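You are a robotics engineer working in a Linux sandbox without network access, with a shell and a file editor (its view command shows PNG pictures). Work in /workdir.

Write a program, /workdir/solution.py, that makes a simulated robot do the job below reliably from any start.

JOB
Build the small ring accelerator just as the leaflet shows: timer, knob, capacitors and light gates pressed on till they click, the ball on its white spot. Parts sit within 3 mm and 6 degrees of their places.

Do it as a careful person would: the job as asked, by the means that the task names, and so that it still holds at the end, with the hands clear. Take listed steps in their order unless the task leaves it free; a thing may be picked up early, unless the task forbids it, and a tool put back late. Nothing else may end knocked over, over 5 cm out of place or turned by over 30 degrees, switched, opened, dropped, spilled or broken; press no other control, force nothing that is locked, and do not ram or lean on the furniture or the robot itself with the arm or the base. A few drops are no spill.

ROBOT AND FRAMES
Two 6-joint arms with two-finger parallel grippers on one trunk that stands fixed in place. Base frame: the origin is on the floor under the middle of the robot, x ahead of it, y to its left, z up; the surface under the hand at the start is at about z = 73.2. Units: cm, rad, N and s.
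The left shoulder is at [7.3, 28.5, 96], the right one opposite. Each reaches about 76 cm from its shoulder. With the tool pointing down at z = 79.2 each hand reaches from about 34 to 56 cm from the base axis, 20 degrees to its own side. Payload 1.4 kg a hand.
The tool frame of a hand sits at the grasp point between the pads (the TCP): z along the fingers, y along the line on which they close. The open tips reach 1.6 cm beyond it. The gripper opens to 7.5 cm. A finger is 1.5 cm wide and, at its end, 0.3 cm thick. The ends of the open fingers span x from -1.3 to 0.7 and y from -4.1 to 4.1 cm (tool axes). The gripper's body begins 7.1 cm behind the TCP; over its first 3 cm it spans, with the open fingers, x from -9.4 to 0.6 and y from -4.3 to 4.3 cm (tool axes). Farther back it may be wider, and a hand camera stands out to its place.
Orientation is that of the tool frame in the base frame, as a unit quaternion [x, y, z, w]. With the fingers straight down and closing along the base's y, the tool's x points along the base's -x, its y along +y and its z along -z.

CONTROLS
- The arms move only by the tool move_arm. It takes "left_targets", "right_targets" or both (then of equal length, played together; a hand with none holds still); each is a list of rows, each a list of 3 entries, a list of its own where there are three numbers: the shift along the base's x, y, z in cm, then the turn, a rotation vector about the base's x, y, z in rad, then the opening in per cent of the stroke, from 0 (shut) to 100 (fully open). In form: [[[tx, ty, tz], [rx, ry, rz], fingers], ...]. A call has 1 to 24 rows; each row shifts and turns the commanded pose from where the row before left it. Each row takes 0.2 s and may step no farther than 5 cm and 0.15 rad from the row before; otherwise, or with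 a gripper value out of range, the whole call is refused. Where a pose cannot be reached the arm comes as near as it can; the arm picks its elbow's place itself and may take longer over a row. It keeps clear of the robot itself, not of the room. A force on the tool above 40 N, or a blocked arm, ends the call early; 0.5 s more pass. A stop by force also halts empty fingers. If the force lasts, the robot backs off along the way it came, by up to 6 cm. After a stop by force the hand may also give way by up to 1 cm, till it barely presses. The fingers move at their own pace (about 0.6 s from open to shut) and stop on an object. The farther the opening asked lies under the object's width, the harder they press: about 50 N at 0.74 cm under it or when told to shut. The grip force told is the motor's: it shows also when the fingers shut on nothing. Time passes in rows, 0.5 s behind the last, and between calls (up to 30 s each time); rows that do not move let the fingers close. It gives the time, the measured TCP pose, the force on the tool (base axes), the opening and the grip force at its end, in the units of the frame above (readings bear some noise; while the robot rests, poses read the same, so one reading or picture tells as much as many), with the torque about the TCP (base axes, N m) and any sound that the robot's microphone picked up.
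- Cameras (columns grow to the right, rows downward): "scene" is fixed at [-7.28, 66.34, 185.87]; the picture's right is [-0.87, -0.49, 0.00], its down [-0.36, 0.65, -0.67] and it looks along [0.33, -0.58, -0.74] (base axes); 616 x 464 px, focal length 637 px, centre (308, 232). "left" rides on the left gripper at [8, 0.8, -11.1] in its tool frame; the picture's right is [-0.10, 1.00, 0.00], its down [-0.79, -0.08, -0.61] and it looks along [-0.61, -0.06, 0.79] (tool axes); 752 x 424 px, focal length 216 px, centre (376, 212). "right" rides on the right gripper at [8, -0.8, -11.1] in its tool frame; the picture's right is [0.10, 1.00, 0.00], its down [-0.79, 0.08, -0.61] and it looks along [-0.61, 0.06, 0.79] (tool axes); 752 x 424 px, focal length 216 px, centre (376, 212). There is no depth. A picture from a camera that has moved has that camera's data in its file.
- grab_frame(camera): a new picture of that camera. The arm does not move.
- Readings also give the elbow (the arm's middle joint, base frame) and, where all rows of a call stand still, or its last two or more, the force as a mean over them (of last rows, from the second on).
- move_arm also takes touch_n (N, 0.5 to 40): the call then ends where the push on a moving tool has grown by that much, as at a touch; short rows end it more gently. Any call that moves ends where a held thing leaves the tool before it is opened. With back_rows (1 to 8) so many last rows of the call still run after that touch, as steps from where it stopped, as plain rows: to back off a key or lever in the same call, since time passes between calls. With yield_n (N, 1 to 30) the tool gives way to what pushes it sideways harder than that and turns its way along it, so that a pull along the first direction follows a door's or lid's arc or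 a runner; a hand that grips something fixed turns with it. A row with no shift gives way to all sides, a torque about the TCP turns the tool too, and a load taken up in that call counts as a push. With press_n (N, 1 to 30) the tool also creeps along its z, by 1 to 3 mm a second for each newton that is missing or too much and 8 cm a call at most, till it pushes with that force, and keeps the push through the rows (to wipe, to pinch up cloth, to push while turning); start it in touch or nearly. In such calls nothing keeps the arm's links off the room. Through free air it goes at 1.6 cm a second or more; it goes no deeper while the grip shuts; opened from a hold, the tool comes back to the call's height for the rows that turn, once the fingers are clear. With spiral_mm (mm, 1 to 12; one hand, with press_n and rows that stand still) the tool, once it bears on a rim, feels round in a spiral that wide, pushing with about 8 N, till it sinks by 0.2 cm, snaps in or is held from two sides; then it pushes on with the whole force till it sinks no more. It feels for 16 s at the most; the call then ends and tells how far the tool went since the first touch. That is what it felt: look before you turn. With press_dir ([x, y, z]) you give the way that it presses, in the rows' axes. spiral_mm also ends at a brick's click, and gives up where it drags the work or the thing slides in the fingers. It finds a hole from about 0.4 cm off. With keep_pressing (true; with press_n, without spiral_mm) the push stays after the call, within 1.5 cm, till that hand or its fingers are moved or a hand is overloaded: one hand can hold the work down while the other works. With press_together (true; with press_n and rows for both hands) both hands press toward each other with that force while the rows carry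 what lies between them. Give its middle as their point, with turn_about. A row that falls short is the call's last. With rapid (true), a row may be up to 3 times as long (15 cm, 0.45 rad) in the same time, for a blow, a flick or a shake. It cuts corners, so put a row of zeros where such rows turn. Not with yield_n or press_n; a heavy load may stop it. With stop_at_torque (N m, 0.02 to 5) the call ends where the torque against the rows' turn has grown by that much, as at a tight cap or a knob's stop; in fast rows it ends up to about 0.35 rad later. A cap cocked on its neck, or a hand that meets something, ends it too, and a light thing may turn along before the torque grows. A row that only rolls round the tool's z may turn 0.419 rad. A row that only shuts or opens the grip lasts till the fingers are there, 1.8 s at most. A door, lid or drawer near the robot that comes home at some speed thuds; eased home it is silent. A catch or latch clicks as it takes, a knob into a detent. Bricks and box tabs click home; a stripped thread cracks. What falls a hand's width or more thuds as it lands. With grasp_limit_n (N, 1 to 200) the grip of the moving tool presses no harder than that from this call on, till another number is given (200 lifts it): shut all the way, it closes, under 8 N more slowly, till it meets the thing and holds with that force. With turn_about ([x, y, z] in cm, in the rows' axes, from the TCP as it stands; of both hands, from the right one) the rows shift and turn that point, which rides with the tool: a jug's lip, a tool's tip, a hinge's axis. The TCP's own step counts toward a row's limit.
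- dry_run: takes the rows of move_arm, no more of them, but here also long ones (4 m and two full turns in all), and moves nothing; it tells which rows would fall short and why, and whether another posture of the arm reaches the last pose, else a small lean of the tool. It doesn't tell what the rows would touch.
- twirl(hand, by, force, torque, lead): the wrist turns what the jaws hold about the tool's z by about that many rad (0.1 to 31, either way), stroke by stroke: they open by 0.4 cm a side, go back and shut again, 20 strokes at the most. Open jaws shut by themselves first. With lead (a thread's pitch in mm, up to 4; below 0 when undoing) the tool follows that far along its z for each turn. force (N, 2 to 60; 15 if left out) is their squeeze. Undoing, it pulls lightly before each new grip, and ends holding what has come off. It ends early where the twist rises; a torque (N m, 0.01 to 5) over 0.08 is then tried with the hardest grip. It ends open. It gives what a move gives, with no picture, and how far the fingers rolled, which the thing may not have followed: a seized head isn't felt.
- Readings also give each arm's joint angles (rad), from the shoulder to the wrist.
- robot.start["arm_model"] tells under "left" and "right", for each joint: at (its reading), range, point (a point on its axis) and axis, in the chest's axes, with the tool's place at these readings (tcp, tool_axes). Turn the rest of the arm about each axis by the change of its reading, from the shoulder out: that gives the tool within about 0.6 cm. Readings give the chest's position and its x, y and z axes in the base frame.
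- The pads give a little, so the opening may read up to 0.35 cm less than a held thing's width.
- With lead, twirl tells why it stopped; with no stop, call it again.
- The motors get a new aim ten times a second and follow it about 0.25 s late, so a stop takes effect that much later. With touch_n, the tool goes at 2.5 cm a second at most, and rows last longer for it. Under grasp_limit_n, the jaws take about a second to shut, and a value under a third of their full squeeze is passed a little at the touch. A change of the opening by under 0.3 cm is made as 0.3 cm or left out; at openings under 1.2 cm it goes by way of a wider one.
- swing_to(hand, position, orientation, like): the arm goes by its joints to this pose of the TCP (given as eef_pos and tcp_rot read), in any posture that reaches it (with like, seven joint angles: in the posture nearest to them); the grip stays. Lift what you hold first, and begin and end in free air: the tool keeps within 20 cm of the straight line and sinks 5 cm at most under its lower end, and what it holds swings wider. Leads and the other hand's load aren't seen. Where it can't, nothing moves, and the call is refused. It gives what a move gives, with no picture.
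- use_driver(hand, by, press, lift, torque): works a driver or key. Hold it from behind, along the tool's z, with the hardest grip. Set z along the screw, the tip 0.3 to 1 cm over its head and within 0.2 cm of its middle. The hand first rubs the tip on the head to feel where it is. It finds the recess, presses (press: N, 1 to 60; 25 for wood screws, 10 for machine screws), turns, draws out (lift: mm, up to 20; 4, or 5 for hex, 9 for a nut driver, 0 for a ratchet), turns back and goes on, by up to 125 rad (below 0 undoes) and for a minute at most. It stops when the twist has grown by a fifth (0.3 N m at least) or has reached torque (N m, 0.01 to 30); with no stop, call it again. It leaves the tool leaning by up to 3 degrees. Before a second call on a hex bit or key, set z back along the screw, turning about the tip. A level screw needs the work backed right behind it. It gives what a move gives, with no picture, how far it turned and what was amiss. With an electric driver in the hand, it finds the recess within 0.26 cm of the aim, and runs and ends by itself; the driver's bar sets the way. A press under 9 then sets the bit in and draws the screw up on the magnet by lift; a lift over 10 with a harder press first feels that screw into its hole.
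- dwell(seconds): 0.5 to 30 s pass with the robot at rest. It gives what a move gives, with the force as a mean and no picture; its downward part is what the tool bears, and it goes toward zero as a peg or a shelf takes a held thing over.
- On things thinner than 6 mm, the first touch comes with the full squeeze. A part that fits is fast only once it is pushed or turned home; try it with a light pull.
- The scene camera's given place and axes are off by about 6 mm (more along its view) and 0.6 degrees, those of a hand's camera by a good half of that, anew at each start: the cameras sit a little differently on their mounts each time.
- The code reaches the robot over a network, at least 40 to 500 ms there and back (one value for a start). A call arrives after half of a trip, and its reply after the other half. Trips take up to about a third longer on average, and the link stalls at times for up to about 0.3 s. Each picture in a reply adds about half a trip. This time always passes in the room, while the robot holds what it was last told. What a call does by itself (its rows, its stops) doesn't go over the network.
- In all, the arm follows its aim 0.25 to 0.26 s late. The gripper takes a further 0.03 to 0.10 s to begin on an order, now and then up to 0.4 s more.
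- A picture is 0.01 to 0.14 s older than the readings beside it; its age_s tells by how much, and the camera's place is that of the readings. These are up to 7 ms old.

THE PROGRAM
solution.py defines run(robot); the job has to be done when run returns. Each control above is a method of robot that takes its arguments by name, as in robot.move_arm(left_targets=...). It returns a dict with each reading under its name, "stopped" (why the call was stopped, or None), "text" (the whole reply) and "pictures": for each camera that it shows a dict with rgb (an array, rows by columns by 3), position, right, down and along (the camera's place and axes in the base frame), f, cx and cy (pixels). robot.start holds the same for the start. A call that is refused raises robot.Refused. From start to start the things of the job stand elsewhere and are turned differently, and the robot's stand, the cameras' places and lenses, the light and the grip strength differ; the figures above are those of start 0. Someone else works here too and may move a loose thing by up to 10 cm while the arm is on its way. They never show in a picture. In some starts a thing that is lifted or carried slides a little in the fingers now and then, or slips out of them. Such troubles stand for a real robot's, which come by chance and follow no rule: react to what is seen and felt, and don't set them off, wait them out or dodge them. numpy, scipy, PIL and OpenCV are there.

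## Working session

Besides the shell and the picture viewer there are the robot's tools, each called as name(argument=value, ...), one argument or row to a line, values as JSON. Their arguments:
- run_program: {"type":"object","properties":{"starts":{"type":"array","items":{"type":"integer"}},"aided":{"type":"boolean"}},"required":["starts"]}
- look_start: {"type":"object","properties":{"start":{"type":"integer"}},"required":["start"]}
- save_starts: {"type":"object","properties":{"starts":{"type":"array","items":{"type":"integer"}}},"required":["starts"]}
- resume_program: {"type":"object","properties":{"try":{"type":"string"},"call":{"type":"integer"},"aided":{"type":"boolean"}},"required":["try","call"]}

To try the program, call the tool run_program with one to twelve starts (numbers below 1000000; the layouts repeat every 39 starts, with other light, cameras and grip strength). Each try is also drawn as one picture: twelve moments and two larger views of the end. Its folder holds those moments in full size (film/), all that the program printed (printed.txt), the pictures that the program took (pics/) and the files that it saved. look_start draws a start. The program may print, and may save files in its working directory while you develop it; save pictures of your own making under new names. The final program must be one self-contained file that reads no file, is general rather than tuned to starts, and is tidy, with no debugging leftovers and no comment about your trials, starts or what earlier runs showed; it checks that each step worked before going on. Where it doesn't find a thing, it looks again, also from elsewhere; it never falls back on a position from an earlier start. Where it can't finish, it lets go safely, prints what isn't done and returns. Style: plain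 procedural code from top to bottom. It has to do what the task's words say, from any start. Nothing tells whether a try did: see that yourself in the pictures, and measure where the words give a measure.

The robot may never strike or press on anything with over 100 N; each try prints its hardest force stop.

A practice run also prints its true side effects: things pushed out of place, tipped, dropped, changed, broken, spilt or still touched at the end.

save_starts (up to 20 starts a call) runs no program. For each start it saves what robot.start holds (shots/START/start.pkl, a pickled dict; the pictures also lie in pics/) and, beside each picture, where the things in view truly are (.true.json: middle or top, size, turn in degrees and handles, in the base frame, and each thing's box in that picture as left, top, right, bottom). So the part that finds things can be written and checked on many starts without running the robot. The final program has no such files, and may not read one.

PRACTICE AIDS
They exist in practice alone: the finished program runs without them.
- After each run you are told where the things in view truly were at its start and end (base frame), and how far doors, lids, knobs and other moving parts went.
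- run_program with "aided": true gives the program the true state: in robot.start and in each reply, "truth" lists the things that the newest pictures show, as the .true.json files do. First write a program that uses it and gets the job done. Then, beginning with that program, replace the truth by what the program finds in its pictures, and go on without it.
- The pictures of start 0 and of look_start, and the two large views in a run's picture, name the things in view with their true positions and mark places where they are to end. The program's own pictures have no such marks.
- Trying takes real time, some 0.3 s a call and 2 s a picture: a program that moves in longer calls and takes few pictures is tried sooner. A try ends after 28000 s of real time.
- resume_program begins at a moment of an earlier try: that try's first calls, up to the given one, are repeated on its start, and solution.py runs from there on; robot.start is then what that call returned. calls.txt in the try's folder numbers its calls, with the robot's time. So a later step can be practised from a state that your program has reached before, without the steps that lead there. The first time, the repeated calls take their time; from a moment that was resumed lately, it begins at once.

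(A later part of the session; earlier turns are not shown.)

```bash
cd /workdir; for s in 98 30 33 36 21 31; do echo "== $s"; grep -a "MOVE\|TROUBLE\|SLID\|caged\|in track" runs/030_start$s/notes.txt | grep -av "orange\|MOVE awkward" | sed -E 's/\[([0-9]*)s c[0-9]* /[/; s/ +/ /g; s/\[ /[/g' | awk '/MOVE ball/{f=1} f' | awk '/caged/{c=$4" "$5" "$6; getline; print "   ",$0,"| caged",c; next} /TROUBLE|placed/{print substr($0,1,150)}'; done; mkdir -p v/src_run30; cp src/* v/src_run30/
```

```text
== 98
    [p33] in track (0.57, 0.68, array([3.79, -7.96, 2.62])) | caged [0.2 -0.67 -8.62
[p33] SLID placed True [[42.1, -24.5, 76.9]] [42.55 -24.63 76.82]
    [p42] in track (0.55, 0.8, array([3.56, -8.01, 2.62])) | caged [0.26 -0.08 -9.49
[p42] SLID placed True [[42.1, -24.6, 76.9]] [42.54 -24.63 76.82]
    [p51] in track (0.58, 0.82, array([3.59, -7.99, 2.62])) | caged [-0.25 -0.08 -7.91
[p51] SLID placed True [[42.1, -24.6, 76.9]] [42.54 -24.63 76.82]
[p58] TROUBLE the fingers have not shut on the part
[p59] TROUBLE the grasp does not suit the part as it lies
[p60] TROUBLE the grasp does not suit the part as it lies
    [p125] in track (0.57, 0.63, array([3.74, -7.98, 2.62])) | caged [-4.29 -0.07 -8.02
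[p126] SLID placed True [[42.1, -24.5, 76.9]] [42.55 -24.62 76.82]
== 30
    [p37] in track (0.53, 0.78, array([3.75, -8.04, 2.62])) | caged [-0.88 0.44 -9.24
[p37] SLID placed True [[36.8, -2.7, 76.9]] [36.32 -2.63 76.82]
    [p47] in track (0.52, 0.88, array([3.59, -7.98, 2.62])) | caged [-1.05 0.24 -5.54
[p47] SLID placed True [[36.8, -2.7, 76.9]] [36.34 -2.62 76.82]
    [p56] in track (0.52, 0.86, array([3.51, -8. , 2.62])) | caged [0.81 0.79 -5.26
[p56] SLID placed True [[36.8, -2.7, 76.9]] [36.34 -2.62 76.82]
    [p65] in track (0.53, 0.76, array([3.46, -7.99, 2.62])) | caged [0.2 -1.29 -9.08
[p65] SLID placed True [[36.8, -2.7, 76.9]] [36.34 -2.62 76.82]
== 33
[p39] TROUBLE the part does not show between the fingers
[p41] TROUBLE the part does not show between the fingers
    [p47] in track (0.55, 0.82, array([3.64, -8. , 2.62])) | caged [2.55 1.05 -3.62
[p47] SLID placed True [[45.3, -26.4, 76.9]] [46.07 -26.06 76.82]
    [p56] in track (0.49, 0.42, array([4.05, -8.03, 2.62])) | caged [-0.9 -0.49 -6.53
[p58] SLID placed True [[45.3, -26.4, 76.9]] [46.06 -26.04 76.82]
    [p67] in track (0.56, 0.82, array([3.64, -8.04, 2.63])) | caged [0.09 0.86 -6.69
[p67] SLID placed True [[45.3, -26.4, 76.9]] [46.07 -26.04 76.82]
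    [p76] in track (0.54, 0.8, array([3.66, -8.02, 2.62])) | caged [0.14 -0.05 -6.83
[p76] SLID placed True [[45.3, -26.4, 76.9]] [46.08 -26.04 76.82]
== 36
    [p33] in track (0.64, 0.84, array([3.6 , -7.95, 2.62])) | caged [0.59 0.37 -7.72
[p33] SLID placed True [[29.6, -23.6, 76.9]] [29.74 -23.88 76.82]
    [p42] in track (0.5, 0.88, array([3.71, -7.96, 2.62])) | caged [0.42 -0.71 -6.39
[p42] SLID placed True [[29.6, -23.7, 76.9]] [29.74 -23.88 76.82]
    [p51] in track (0.57, 0.91, array([3.6 , -8. , 2.62])) | caged [1.86 -1.2 -8.91
[p51] SLID placed True [[29.5, -23.7, 76.9]] [29.73 -23.87 76.82]
    [p62] in track (0.56, 0.79, array([3.77, -8.01, 2.62])) | caged [1.33 -0.06 -8.65
[p62] SLID placed True [[29.5, -23.7, 76.9]] [29.73 -23.87 76.82]
== 21
    [p38] in track (0.59, 0.8, array([3.76, -7.95, 2.62])) | caged [-0.33 -0.13 -9.42
[p38] SLID placed True [[30.3, -37.3, 76.9]] [30.48 -37.33 76.82]
[p46] TROUBLE the part does not show between the fingers
    [p51] in track (0.56, 0.87, array([3.6 , -8.01, 2.62])) | caged [-0.01 0.14 -11.94
[p51] SLID placed True [[30.3, -37.3, 76.9]] [30.47 -37.33 76.82]
    [p62] in track (0.58, 0.85, array([3.59, -7.95, 2.62])) | caged [-2.78 0.07 -10.37
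[p62] SLID placed True [[30.4, -37.4, 76.9]] [30.46 -37.34 76.82]
[p67] TROUBLE no grasp suits the part
[p71] TROUBLE no grasp suits the part
[p77] TROUBLE no grasp suits the part
[p101] TROUBLE the part is not where it was
[p103] TROUBLE the part is not where it was
[p194] SLID placed False [[52.4, -82.2, 73.9]] [30.49 -37.34 76.82]
== 31
[p39] TROUBLE the part does not show between the fingers
[p40] TROUBLE the grasp does not suit the part as it lies
    [p45] in track (0.55, 0.84, array([3.61, -8. , 2.62])) | caged [0.73 0.55 -14.63
[p45] SLID placed True [[31.9, -33.8, 76.9]] [31.36 -34. 76.82]
    [p54] in track (0.57, 0.67, array([3.82, -7.98, 2.62])) | caged [-1.19 0.57 -10.61
[p54] SLID placed True [[31.9, -33.8, 76.9]] [31.36 -34.01 76.82]
[p59] TROUBLE the grasp does not suit the part as it lies
    [p65] in track (0.56, 0.8, array([3.82, -7.94, 2.62])) | caged [0.5 0.51 -5.56
[p65] SLID placed True [[32.0, -33.7, 76.9]] [31.35 -34.02 76.82]
    [p74] in track (0.61, 0.86, array([3.65, -7.99, 2.62])) | caged [0.18 0.31 -5.67
[p74] SLID placed True [[31.9, -33.8, 76.9]] [31.35 -34.02 76.82]
[p77] TROUBLE the hand would come down before the part [[57.2, -57.8, 75.9]]
[p80] TROUBLE there is no room to set the part down [[29.8, -7.8, 74.0]]
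[p80] TROUBLE in recovery there is no room to set the part down
[p83] TROUBLE there is no room to set the part down [[30.0, -8.0, 73.9]]
[p83] TROUBLE in recovery there is no room to set the part down
```

```bash
cd /workdir; python dev/final.py; wc solution.py; ls
```

```text
undefined set()
unused top {'run'}
2601 lines; over 130: 9 over 140: 0 max 137
  2601  16033 121768 solution.py
__pycache__
dev
mk.sh
pics
runs
shots
solution.py
src
start0
v
```

```bash
cd /workdir; sed -n 1,560p solution.py
```

```text
"""Builds the small ring accelerator from its kit.

The hand cameras find the board and the parts by their colours and edges. Pictures of the
board also calibrate each arm. A planner picks grasps, with stops on the mat where a part
has to be turned over or handed to the other arm. Lengths are in cm, angles in rad.
"""
import itertools
from contextlib import suppress
from functools import partial
from types import SimpleNamespace as Record

import cv2
import numpy as np
from scipy.spatial import ConvexHull
from scipy.spatial.transform import Rotation

PI = np.pi
DEG = PI / 180
MAT_TOP = 73.2
MAT_THICKNESS = 0.2
BOARD_TOP = MAT_TOP + 1.0
STROKE = 7.5

world = Record()


class Trouble(Exception):
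    """A step has not worked and has to be taken up afresh."""


# ---------------------------------------------------------------- poses (4 x 4 matrices)

def shift(x=0.0, y=0.0, z=0.0):
    x, y, z = np.broadcast_arrays(x, y, z)
    T = np.tile(np.eye(4), x.shape + (1, 1))
    T[..., 0, 3], T[..., 1, 3], T[..., 2, 3] = x, y, z
    return T


def turn(axis, angle):
    i, j = {"x": (1, 2), "y": (2, 0), "z": (0, 1)}[axis]
    T = np.tile(np.eye(4), np.shape(angle) + (1, 1))
    T[..., i, i] = T[..., j, j] = np.cos(angle)
    T[..., j, i] = np.sin(angle)
    T[..., i, j] = -np.sin(angle)
    return T


def pose(position, axes):
    T = np.eye(4)
    u, _, v = np.linalg.svd(np.asarray(axes, float))
    T[:3, :3], T[:3, 3] = u @ v, position
    return T


def inverse(T):
    return np.linalg.inv(T)


def carry(T, points):
    """The points, moved by one pose or by each of several."""
    return np.asarray(points, float) @ np.swapaxes(T[..., :3, :3], -1, -2) + T[..., None, :3, 3]


def nudge(step):
    """The pose of a shift and a rotation vector."""
    T = shift(*step[:3])
    T[:3, :3] = cv2.Rodrigues(np.array(step[3:], float))[0]
    return T


def gap(A, B):
    """The shift and rotation vector that lead from A to B, in the axes of A."""
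    T = inverse(A) @ B
    return np.r_[T[:3, 3], Rotation.from_matrix(T[:3, :3]).as_rotvec()]


def stride(A, B):
    """The shift and rotation vector that lead from A to B, in the outer axes."""
    return (gap(A, B).reshape(2, 3) @ A[:3, :3].T).ravel()


def moved(T, step):
    """The pose after a shift and a turn about its own origin, in the outer axes."""
    return shift(*(T[:3, 3] + step[:3])) @ nudge(np.r_[0, 0, 0, step[3:]]) @ shift(*-T[:3, 3]) @ T


def adjoint(T):
    """Takes a small step from the inner axes of T to the outer ones."""
    R = T[:3, :3]
    return np.block([[R, np.cross(T[:3, 3], R.T).T], [np.zeros((3, 3)), R]])


def spread(length, angle):
    """The covariance of a small step; each argument is one deviation or three."""
    return np.diag(np.r_[np.broadcast_to(length, 3), np.broadcast_to(angle, 3)] ** 2)


def restated(covariance, T):
    return adjoint(T) @ covariance @ adjoint(T).T


def norm(v):
    return np.linalg.norm(v, axis=-1)


def unit(v):
    return v / np.maximum(norm(v), 1e-9)[..., None]


# ---------------------------------------------------------------- the arms' kinematics

JOINT_RANGE = np.array([[-2.57, 3.0], [-1.52, 2.04], [0.05, 3.04], [-1.525, 1.525], [0.045, 3.09], [-2.05, 2.05]])
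# With its elbow any straighter than this, the arm shakes.
LEAST_ELBOW = 0.5
UPPER_ARM, FOREARM, WRIST_LINK, WRIST_TO_TCP = 26.4, (-6.0, 0, 24.5), 7.4, (4.4, 0, 16.63)
# An arm's errors: six joint offsets, its base's pose, its camera's pose, and the sag of three joints.
ERROR_SPREAD = np.r_[np.array([0.8, 0.8, 0.8, 2.8, 2, 2.5]) * DEG, 1.1, 0.5, 0.6, np.array([0.25, 0.7, 0.05]) * DEG,
                     [0.4] * 3, [0.4 * DEG] * 3, np.array([0.3, 0.8, 1.5]) * DEG]
USUAL_SAG = np.array([0.45, 0.6, 2.0]) * DEG


def link_frames(arm, q):
    """The frames of elbow, wrist pitch, wrist yaw and tool on the arm's own base."""
    q = np.moveaxis(q, -1, 0)
    elbow = turn("z", arm.side * q[0]) @ shift(x=2) @ turn("y", q[1]) @ shift(z=UPPER_ARM)
    pitch = elbow @ turn("y", q[2]) @ shift(*FOREARM)
    yaw = pitch @ turn("y", q[3]) @ shift(z=WRIST_LINK)
    tool = yaw @ turn("x", arm.side * (q[4] - PI / 2)) @ turn("z", arm.side * q[5]) @ shift(*WRIST_TO_TCP)
    return elbow, pitch, yaw, tool


def solve_joints(arm, T, least_bend=0.0):
    """The joint angles for tool poses on the arm's own base; beyond its reach, the arm points toward them."""
    R = T[..., :3, :3]
    x, y, z = np.moveaxis(T[..., :3, 3] - R @ WRIST_TO_TCP, -1, 0)
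    heading = np.arctan2(y, x)
    c, s = np.cos(heading), np.sin(heading)
    pitch = np.arctan2(c * R[..., 0, 2] + s * R[..., 1, 2], R[..., 2, 2]) % (2 * PI)
    across = [c * R[..., 1, k] - s * R[..., 0, k] for k in range(3)]
    out = np.hypot(x, y) - 2 - WRIST_LINK * np.sin(pitch)
    up = z - WRIST_LINK * np.cos(pitch)
    fore = norm(FOREARM)
    cosine = (out ** 2 + up ** 2 - UPPER_ARM ** 2 - fore ** 2) / (2 * UPPER_ARM * fore)
    bend = np.arccos(np.clip(cosine, -1, np.cos(least_bend)))
    shoulder = np.arctan2(out, up) - np.arctan2(fore * np.sin(bend), UPPER_ARM + fore * np.cos(bend))
    elbow = bend - np.arctan2(FOREARM[0], FOREARM[2])
    return np.stack([arm.side * heading, shoulder, elbow, pitch - shoulder - elbow,
                     PI / 2 - arm.side * np.arcsin(np.clip(across[2], -1, 1)),
                     arm.side * np.arctan2(across[0], across[1])], -1)


def calibration(arm, state=None):
    """The arm's true base, its true camera mount and all its errors."""
    errors = (world.state if state is None else state)[arm.slot]
    return arm.base @ nudge(errors[6:12]), arm.mount @ nudge(errors[12:18]), errors


def joint_errors(errors, q):
    """How far the joints truly stand from their readings: offsets, and sag under the arm's weight."""
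    leans = np.sin(np.cumsum(q[..., 1:4], -1) - [0, 0.24, 0]) * [0.87, 0.55, 0.19]
    result = np.zeros(np.shape(q)) + errors[:6]
    result[..., 1:4] += np.cumsum(leans[..., ::-1], -1)[..., ::-1] * (USUAL_SAG + errors[18:])
    return result


def true_frames(arm, q, state=None):
    base, _, errors = calibration(arm, state)
    return [base @ frame for frame in link_frames(arm, q + joint_errors(errors, q))]


def tool_at(arm, q, state=None):
    """Where the tool truly is at these joint readings."""
    return true_frames(arm, q, state)[3]


def camera_at(arm, q, state=None):
    return tool_at(arm, q, state) @ calibration(arm, state)[1]


def joints_for(arm, T, least_bend=0.0):
    """The joint readings at which the tool truly has these poses."""
    base, _, errors = calibration(arm)
    q = solve_joints(arm, inverse(base) @ T, least_bend)
    return q - joint_errors(errors, q - joint_errors(errors, q))


def nearest_joints(arm, T):
    """The joint readings for these poses, or for the nearest ones that the arm can take."""
    return joints_for(arm, T, 0.24).clip(*JOINT_RANGE.T)


def slack(q):
    """How far the joints stay from their limits; below zero where they cannot be had."""
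    return np.minimum(np.minimum(q - JOINT_RANGE[:, 0], JOINT_RANGE[:, 1] - q).min(-1), q[..., 2] - LEAST_ELBOW)


# The landmarks lie level; the filter's state holds their x, y and yaw behind the errors of both arms.
BOARD = Record(slot=np.arange(42, 45), top=BOARD_TOP)
MAT = Record(slot=np.arange(45, 48), top=MAT_TOP)


def landmark_pose(landmark, state=None):
    x, y, yaw = (world.state if state is None else state)[landmark.slot]
    return shift(x, y, landmark.top) @ turn("z", yaw)


def board_pose():
    return landmark_pose(BOARD)


# ---------------------------------------------------------------- shapes
# A shape is a set of edge samples, for fitting it to pictures, and of convex solids, for
# hidden edges, silhouettes and clearances. Patches are solids of another colour.

def sketch(step=0.2):
    return Record(samples=[], solids=[], patches=[], step=step)


def add_edge(s, a, b, weight=1.0, drawn=0, radius=0.0):
    """A straight edge, a drawn line or, with a radius, one flank of a cylinder."""
    a, b = np.array(a, float), np.array(b, float)
    n = max(1, round(norm(b - a) / s.step))
    for t in (np.arange(n) + 0.5) / n:
        s.samples.append(np.r_[a + (b - a) * t, unit(b - a), radius, drawn, weight])


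def add_path(s, points, weight=1.0, closed=True):
    for a, b in zip(points, points[1:] + points[:1] if closed else points[1:]):
        add_edge(s, a, b, weight)


def add_arc(s, T, radius, start=0.0, end=2 * PI, weight=1.0, drawn=0):
    n = max(8, int((end - start) * radius / s.step))
    for at in T @ turn("z", start + (end - start) * (np.arange(n) + 0.5) / n) @ shift(x=radius):
        s.samples.append(np.r_[at[:3, 3], at[:3, 1], 0, drawn, weight])


def rectangle(x0, x1, y0, y1, z):
    return [(x0, y0, z), (x1, y0, z), (x1, y1, z), (x0, y1, z)]


def block(x0, x1, y0, y1, z0, z1):
    return np.array(rectangle(x0, x1, y0, y1, z0) + rectangle(x0, x1, y0, y1, z1), float)


def cylinder(T, radius, height):
    ring = (turn("z", np.arange(12) * PI / 6) @ shift(x=radius))[:, :3, 3]
    return carry(T, np.r_[ring, ring + [0, 0, height]])


def add_box(s, *limits, foot=1.0, solid=True):
    corners = block(*limits)
    add_path(s, list(corners[:4]), foot)
    add_path(s, list(corners[4:]))
    for a, b in zip(corners[:4], corners[4:]):
        add_edge(s, a, b)
    if solid:
        s.solids.append(corners)


def add_drum(s, T, radius, height, top=1.0, foot=1.0, own_colour=True):
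    add_arc(s, T, radius, weight=foot)
    add_arc(s, T @ shift(z=height), radius, weight=top)
    for side in (-1, 1):
        add_edge(s, *carry(T, [(0, 0, 0), (0, 0, height)]), radius=side * radius)
    s.solids.append(cylinder(T, radius, height))
    if not own_colour:
        s.patches.append((s.solids[-1], None))


def add_eyelet(s, x, y, radius, height):
    add_drum(s, shift(x, y), radius, height, foot=0.5)
    for z in (0, height):
        add_arc(s, shift(x, y, z), 0.325)


def finished(s):
    rows = np.array([row for row in s.samples if row[8] > 0]).reshape(-1, 9)
    planes = [np.unique(ConvexHull(solid).equations.round(5), axis=0) for solid in s.solids]
    return Record(points=rows[:, :3], tangents=rows[:, 3:6], traits=rows[:, 6:] * [1, 1, s.step],
                  solids=s.solids, planes=planes, patches=s.patches)


def joined(members):
    """One shape from several, each with its pose."""
    return Record(points=np.concatenate([carry(T, s.points) for s, T in members]),
                  tangents=np.concatenate([s.tangents @ T[:3, :3].T for s, T in members]),
                  traits=np.concatenate([s.traits for s, _ in members]),
                  solids=[carry(T, solid) for s, T in members for solid in s.solids],
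                  planes=[planes @ inverse(T) for s, T in members for planes in s.planes], patches=[])


BOARD_HALF, MAT_HALF, MAT_STUD = (17.6, 12.8), (19.41, 49.92), (17.4, -47.9, 0.1)
PINS = [(a * x, b * y) for x, y in ((3.8, 10.7), (6.2, 10.7), (15.7, 1.2)) for a in (-1, 1) for b in (-1, 1)]
PIN_HEIGHT, SOCKET_HEIGHT, TRACK_HEIGHT, EYELET_HEIGHT, TIMER_HEIGHT, SHAFT_X = 1.9, 0.6, 2.57, 0.57, 2.35, 1.94


def board_shape(outline_only=False):
    s = sketch(0.3)
    x, y = BOARD_HALF
    add_box(s, -x, x, -y, y, MAT_TOP - BOARD_TOP, 0, foot=0)
    if outline_only:
        return finished(s)
    for side in (-1, 1):
        for radius in (6.32, 9.72):
            add_edge(s, (-5, side * radius, 0), (5, side * radius, 0), drawn=1)
            add_arc(s, shift(x=5 * side) @ turn("z", -side * PI / 2), radius, 0, PI, drawn=1)
        add_path(s, rectangle(-2.18, 2.18, side * 10.83, side * 12.2, 0))
    for pin in PINS:
        add_drum(s, shift(*pin), 0.3, PIN_HEIGHT - 0.3, top=0, foot=0)
        s.solids[-1] = cylinder(shift(*pin), 0.3, PIN_HEIGHT)
    for x, half in ((0, 3.56), (-7.6, 1.46), (7.6, 1.46)):
        x0, x1, y = x - half, x + half, 2.36
        add_box(s, x0, x1, -y, y, 0, SOCKET_HEIGHT, solid=False)
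        add_box(s, x0 + 0.3, x1 - 0.3, 0.3 - y, y - 0.3, 0, SOCKET_HEIGHT, solid=False)
        for wall in ((x0, x0 + 0.3, -y, y), (x1 - 0.3, x1, -y, y), (x0, x1, -y, 0.3 - y), (x0, x1, y - 0.3, y)):
            s.solids.append(block(*wall, 0, SOCKET_HEIGHT))
    return finished(s)


def mat_shape():
    s = sketch(1.0)
    x, y = MAT_HALF
    add_path(s, rectangle(-x, x, -y, y, 0))
    return finished(s)


PROFILE = [(-1.6, 0), (-1.6, TRACK_HEIGHT), (-0.78, TRACK_HEIGHT), (-0.44, 1.92),
           (0.44, 1.92), (0.78, TRACK_HEIGHT), (1.6, TRACK_HEIGHT), (1.6, 0)]
PROFILE_WEIGHTS = (0.5, 1, 1, 0.5, 0.5, 1, 1, 0.5)


def track_solids(a, b):
    """The two walls and the floor of the track between two of its cross-sections."""
    return [np.array([end[i] for end in (a, b) for i in piece]) for piece in ((0, 1, 2, 3), (4, 5, 6, 7), (0, 3, 4, 7))]


def coil_shape():
    s = sketch()
    axis = shift(z=2.6) @ turn("y", PI / 2)
    for side in (-1, 1):
        inner, outer = ([(side * x, y, z) for y, z in PROFILE] for x in (1.8, 4.95))
        add_path(s, outer)
        for a, b, weight in zip(inner, outer, PROFILE_WEIGHTS):
            add_edge(s, a, b, weight)
        s.solids += track_solids(inner, outer) + [block(side * 3.8 - 0.55, side * 3.8 + 0.55, -2.3, -1.6, 0, EYELET_HEIGHT)]
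        add_drum(s, axis @ shift(z=side * 1.5), 2.3, side * 0.3)
        add_eyelet(s, side * 3.8, -2.7, 0.88, EYELET_HEIGHT)
        add_drum(s, shift(-3.5, side * 1.21, TRACK_HEIGHT), 0.17, 0.55, top=0, foot=0, own_colour=False)
    add_drum(s, axis @ shift(z=-1.5), 2.0, 3.0, top=0, foot=0, own_colour=False)
    return finished(s)


def curve_shape():
    """A quarter circle of track, with its origin in its own middle."""
    s = sketch()
    angles = np.linspace(0.0075, PI / 2 - 0.0075, 13)
    for (y, z), weight in zip(PROFILE, PROFILE_WEIGHTS):
        add_arc(s, shift(z=z), 8 + y, angles[0], angles[-1], weight)
    sections = [list(carry(T, [(8 + y, 0, z) for y, z in PROFILE])) for T in turn("z", angles)]
    for a, b in zip(sections, sections[1:]):
        s.solids += track_solids(a, b)
    for end, order in ((0, [0, 1, 2]), (-1, [1, 0, 2])):
        add_path(s, sections[end])
        add_eyelet(s, *np.array([10.7, 1.2])[order[:2]], 0.88, EYELET_HEIGHT)
        s.solids.append(block(9.4, 10.3, 0.65, 1.75, 0, EYELET_HEIGHT)[:, order])
    return joined([(finished(s), inverse(CURVE_MIDDLE))])


CURVE_MIDDLE = turn("z", PI / 4) @ shift(x=8)


def clip_shape():
    s = sketch(0.15)
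    add_box(s, -0.6, 0.6, -0.72, 0.72, 0, 3.28, foot=0.5)
    for side in (-1, 1):
        add_eyelet(s, side * 1.2, 0, 0.82, 0.72)
    return finished(s)


def gate_shape():
    s = sketch(0.15)
    add_box(s, -0.65, 0.65, -1.7, 1.7, 1.36, 2.78)
    add_arc(s, shift(z=2.81), 0.28, weight=0.5)
    s.patches.append((cylinder(shift(z=2.8), 0.4, 0), None))
    for side in (-1, 1):
        add_box(s, -0.62, 0.62, side * 0.82, side * 1.69, 0.91, 1.36)
        add_drum(s, shift(y=side * 1.21), 0.41, 0.91, top=0)
    return finished(s)


def capacitor_shape():
    s = sketch()
    add_box(s, -1.1, 1.1, -2, 2, 0, 3.4)
    s.patches += [(np.array(rectangle(-0.7, 0.7, -1.6, 1.6, 3.4)), None)]
    return finished(s)


def timer_shape():
    s = sketch()
    add_box(s, -3.2, 3.2, -2, 2, 0, TIMER_HEIGHT, foot=0.7)
    display = rectangle(-2.8, 0.6, -0.4, 1.2, TIMER_HEIGHT)
    add_path(s, display)
    s.patches += [(np.array(rectangle(-2.8, 0.6, -1.7, -0.6, TIMER_HEIGHT)), None), (np.array(display), (0, 0, 1))]
    add_drum(s, shift(SHAFT_X, 0, TIMER_HEIGHT), 0.6, 0.23, foot=0, own_colour=False)
    add_drum(s, shift(SHAFT_X, 0, TIMER_HEIGHT + 0.23), 0.27, 1.2, top=0, foot=0, own_colour=False)
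    return finished(s)


def knob_shape():
    s = sketch(0.12)
    add_drum(s, shift(), 0.97, 1.46, top=0.5, foot=0.7)
    add_arc(s, shift(z=1.7), 0.81)
    s.solids.append(cylinder(shift(), 0.81, 1.7))
    s.patches.append((cylinder(shift(), 0.3, 0), (0, 0, -1)))
    return finished(s)


BALL_RADIUS = 0.7


def ball_shape():
    """The bright part of the mirror ball. Each sample stands for the outline in one direction."""
    s = sketch(0.12)
    directions = [(turn("z", 2.4 * k) @ turn("y", np.arccos(1 - (k + 0.5) / 30)))[:3, 2] for k in range(60)]
    s.samples = [np.r_[0, 0, 0.22, d, 0.52, 2, 0.6] for d in directions]
    s.solids.append(0.54 * np.array(directions) + [0, 0, 0.22])
    return finished(s)


def disc_shape():
    s = sketch()
    add_drum(s, shift(), 2.1, 0.7, foot=0.5)
    return finished(s)


FINGER_TIP = 1.55
FINGER_SECTIONS = np.array([(FINGER_TIP, -0.73, 0.3), (-1.1, -2.55, 0.76), (-4.9, -5.2, 2.35), (-6.2, -9.4, 2.55)])


def finger_shape(side):
    """One finger in the tool's frame with the gripper shut; sections are z, far x and thickness."""
    s = sketch(0.15)
    flank = [(0.6, side * y, z) for z, _, y in FINGER_SECTIONS]
    add_path(s, flank, closed=False)
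    add_path(s, [(0.6, side * 0.33, -5.35), (0.6, -side * 0.06, FINGER_TIP), flank[0]], closed=False)
    add_path(s, [(0.6, -side * 0.06, FINGER_TIP), (-0.73, 0, FINGER_TIP), (-4.71, 0, -4.3)], closed=False)
    sections = [rectangle(x, 0.6, side * 0.02, side * y, z) for z, x, y in FINGER_SECTIONS]
    for section in sections[1:]:
        section[1] = (0.6, side * 0.3, section[1][2])
    s.solids = [np.array(a + b) for a, b in zip(sections, sections[1:])]
    return finished(s)


def palm_shape():
    s = sketch()
    s.solids = [block(-9.4, 0.6, -4.7, 4.7, -10.1, -6.0), cylinder(shift(-4.4, 0, -22), 3.4, 12)]
    return finished(s)


FINGERS = {side: finger_shape(side) for side in (-1, 1)}
PALM = palm_shape()
BARE_BOARD = board_shape()
MAT_EDGE = mat_shape()


def gripper_shape(opening):
    return joined([(PALM, shift())] + [(FINGERS[side], shift(y=side * opening / 2)) for side in (-1, 1)])


# ---------------------------------------------------------------- the kit

def rest_pose(shape, middle, down):
    """How a shape comes to lie when it is laid with this direction down, its middle over the origin."""
    corners = np.concatenate(shape.solids)
    planes = ConvexHull(corners).equations
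    down = unit(np.array(down, float))
    for _ in range(9):
        down = planes[(-(planes @ np.r_[middle, 1]) / np.maximum(planes[:, :3] @ down, 1e-9)).argmin(), :3]
    level = np.eye(3)[abs(down).argmin()]
    T = pose((0, 0, 0), [np.cross(np.cross(down, level), down), np.cross(level, down), -down]) @ shift(*-np.array(middle))
    return shift(z=-carry(T, corners)[:, 2].min()) @ T


def pinches(axis, width, spots, cost=0.0, step=10):
    """Grasps across an axis at some spots, from all round it: tool pose, width and cost."""
    across = {"x": turn("z", PI / 2), "y": shift(), "z": turn("x", PI / 2)}[axis]
    return [(shift(*spot) @ across @ turn("x", flip) @ turn("y", angle) @ shift(x, 0, depth - FINGER_TIP), width, cost + extra)
            for spot in spots for flip in (0, PI) for angle in np.arange(0, 360, step) * DEG
            for x, depth, extra in ((0.25, 0.9, 0), (0.15, 0.5, 0.3), (-0.15, 0.4, 0.6))]


def make_kind(name, colour, shape, middle, grasps, places, turns=1, downs=((0, 0, -1),), rims=(0.0,),
              clicks=False, drop=0.0, berth=0.0, squeeze=200):
    """A kind of part.

    It looks the same after so many turns about z. Off its mark, it comes to rest on a rim, so high above its place.
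    It may be let go up to drop above its place, and is kept a berth along its x while it passes its neighbours.
    The squeeze on it is limited to so many newtons.
    """
    others = [down for down in np.r_[np.eye(3), -np.eye(3)[2 * (turns > 1):]] if tuple(down) not in downs]
    tools, widths, costs = (np.array(column) for column in zip(*grasps)) if grasps else ([], [], [])
    return Record(name=name, colour=colour, shape=shape, middle=np.array(middle, float), places=places,
                  tools=tools, widths=widths, costs=costs, twins=turn("z", np.arange(turns) * 2 * PI / turns),
                  rests=np.array([rest_pose(shape, middle, down) for down in [*downs, *others]]), usual_rests=len(downs),
                  radius=norm(np.concatenate(shape.solids) - middle).max(), rims=np.array(rims), engage=max(rims),
                  clicks=clicks, drop=drop, berth=berth, squeeze=squeeze)


def coil_kind(colour, yaw):
    grasps = (pinches("y", 4.6, [(0, 0, 2.9)]) + pinches("y", 3.2, [(-3.1, 0, 1.8), (3.1, 0, 1.8)], 1.5)
              + pinches("z", 4.6, [(0, 0, 2.6)], 1))
    return make_kind(colour + " coil", colour, coil_shape(), (0, -0.1, 2.0), grasps, [turn("z", yaw) @ shift(y=-8)], rims=[PIN_HEIGHT])


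def curve_kind():
    """The pads have to bear evenly on the inner wall, or they would turn the curve."""
    pad = np.linspace([(0.6, 0, FINGER_TIP), (-0.73, 0, FINGER_TIP)], [(0.6, 0, -2.5), (-3.5, 0, -2.5)], 40).reshape(-1, 3)
    grasps = []
    for tool, width, cost in pinches("x", 3.2, [(0, 0, 1.5)]):
        _, along, height = carry(tool, pad).T
        along = along[height < TRACK_HEIGHT - 0.1]
        tool = shift(y=-(along.min() + along.max()) / 2) @ tool
        grasps += [(shift(x=-8) @ turn("z", angle * DEG) @ shift(x=8) @ tool, width, cost + extra)
                   for angle, extra in ((0, 0), (-15, 0.7), (15, 0.7), (-30, 1.8), (30, 1.8))]
    places = [shift(x) @ turn("z", k * PI / 2) @ CURVE_MIDDLE for k, x in enumerate((5, -5, -5, 5))]
    return make_kind("track curve", "grey", curve_shape(), (-0.7, 0, 1.2), grasps + pinches("z", TRACK_HEIGHT, [(0, 0, 1.3)], 1),
                     places, rims=[TRACK_HEIGHT, PIN_HEIGHT], berth=0.15)


HALF_LAP = np.concatenate([shift(np.arange(-5, 5, 0.2), -8), shift(x=5) @ turn("z", np.arange(0, PI, 0.025)) @ shift(y=-8)])
TRACK_LINE = shift(z=1.92 + BALL_RADIUS) @ np.concatenate([HALF_LAP, turn("z", PI) @ HALF_LAP])


def ball_kind():
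    """Its place is tilted, so that the fingers lean away from the coil. The last two grasps take it from the track."""
    white_spot = shift(3.62, -8, 1.92 + BALL_RADIUS) @ turn("y", 4 * DEG)
    kind = make_kind("ball", "pale", ball_shape(), (0, 0, 0), [], [white_spot], 24, drop=1.5, squeeze=7)
    kind.tools = np.array([turn("y", PI) @ shift(x, 0, depth - FINGER_TIP)
                           for x, depth in ((-0.02, 0.28), (-0.25, 0.25), (-0.3, 0.1), (0.05, -0.35), (-0.4, -0.35))])
    kind.widths, kind.costs = np.full(5, 2 * BALL_RADIUS), np.array([0, 1.5, 3, 30, 36])
    kind.twins = np.concatenate([kind.twins @ turn("y", pitch * DEG) for pitch in range(-50, 31, 10)])
    kind.rests = shift(z=[BALL_RADIUS])
    return kind


SIDEWAYS = ((1, 0, 0), (0, 0, -1))
TIMER = make_kind("timer", "purple", timer_shape(), (0, 0, 1.2),
                  pinches("y", 4, [(0, 0, 1.6)]) + pinches("y", 4, [(-1.5, 0, 1.6), (1.5, 0, 1.6)], 1)
                  + pinches("x", 6.4, [(0, 0, 1.6)], 1) + pinches("z", TIMER_HEIGHT, [(-0.5, 0, 1.2)], 1),
                  [shift()], rims=[SOCKET_HEIGHT], clicks=True)
CAPACITOR = make_kind("capacitor", "red", capacitor_shape(), (0, 0, 1.7),
                      pinches("y", 4, [(0, 0, 1.8)])
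                      + pinches("y", 4, [(x, 0, z) for x in (-0.5, 0.5) for z in (1.8, 2.6)], 0.3, step=5)
                      + pinches("x", 2.2, [(0, 0, 2.2)]) + pinches("z", 3.4, [(0, 0, 1.7)], 0.3),
                      [shift(x=-7.6), shift(x=7.6)], 2, SIDEWAYS, [SOCKET_HEIGHT], True)
KNOB = make_kind("knob", "pale", knob_shape(), (0, 0, 0.85), pinches("y", 1.94, [(0, 0, 1.1)]) + pinches("z", 1.7, [(0, 0, 0.85)], 1),
                 [shift(SHAFT_X, 0, TIMER_HEIGHT + 0.23)], 24, rims=[1.15], clicks=True)
ORANGE_COIL, BLUE_COIL, CURVE, BALL = coil_kind("orange", 0), coil_kind("blue", PI), curve_kind(), ball_kind()
```

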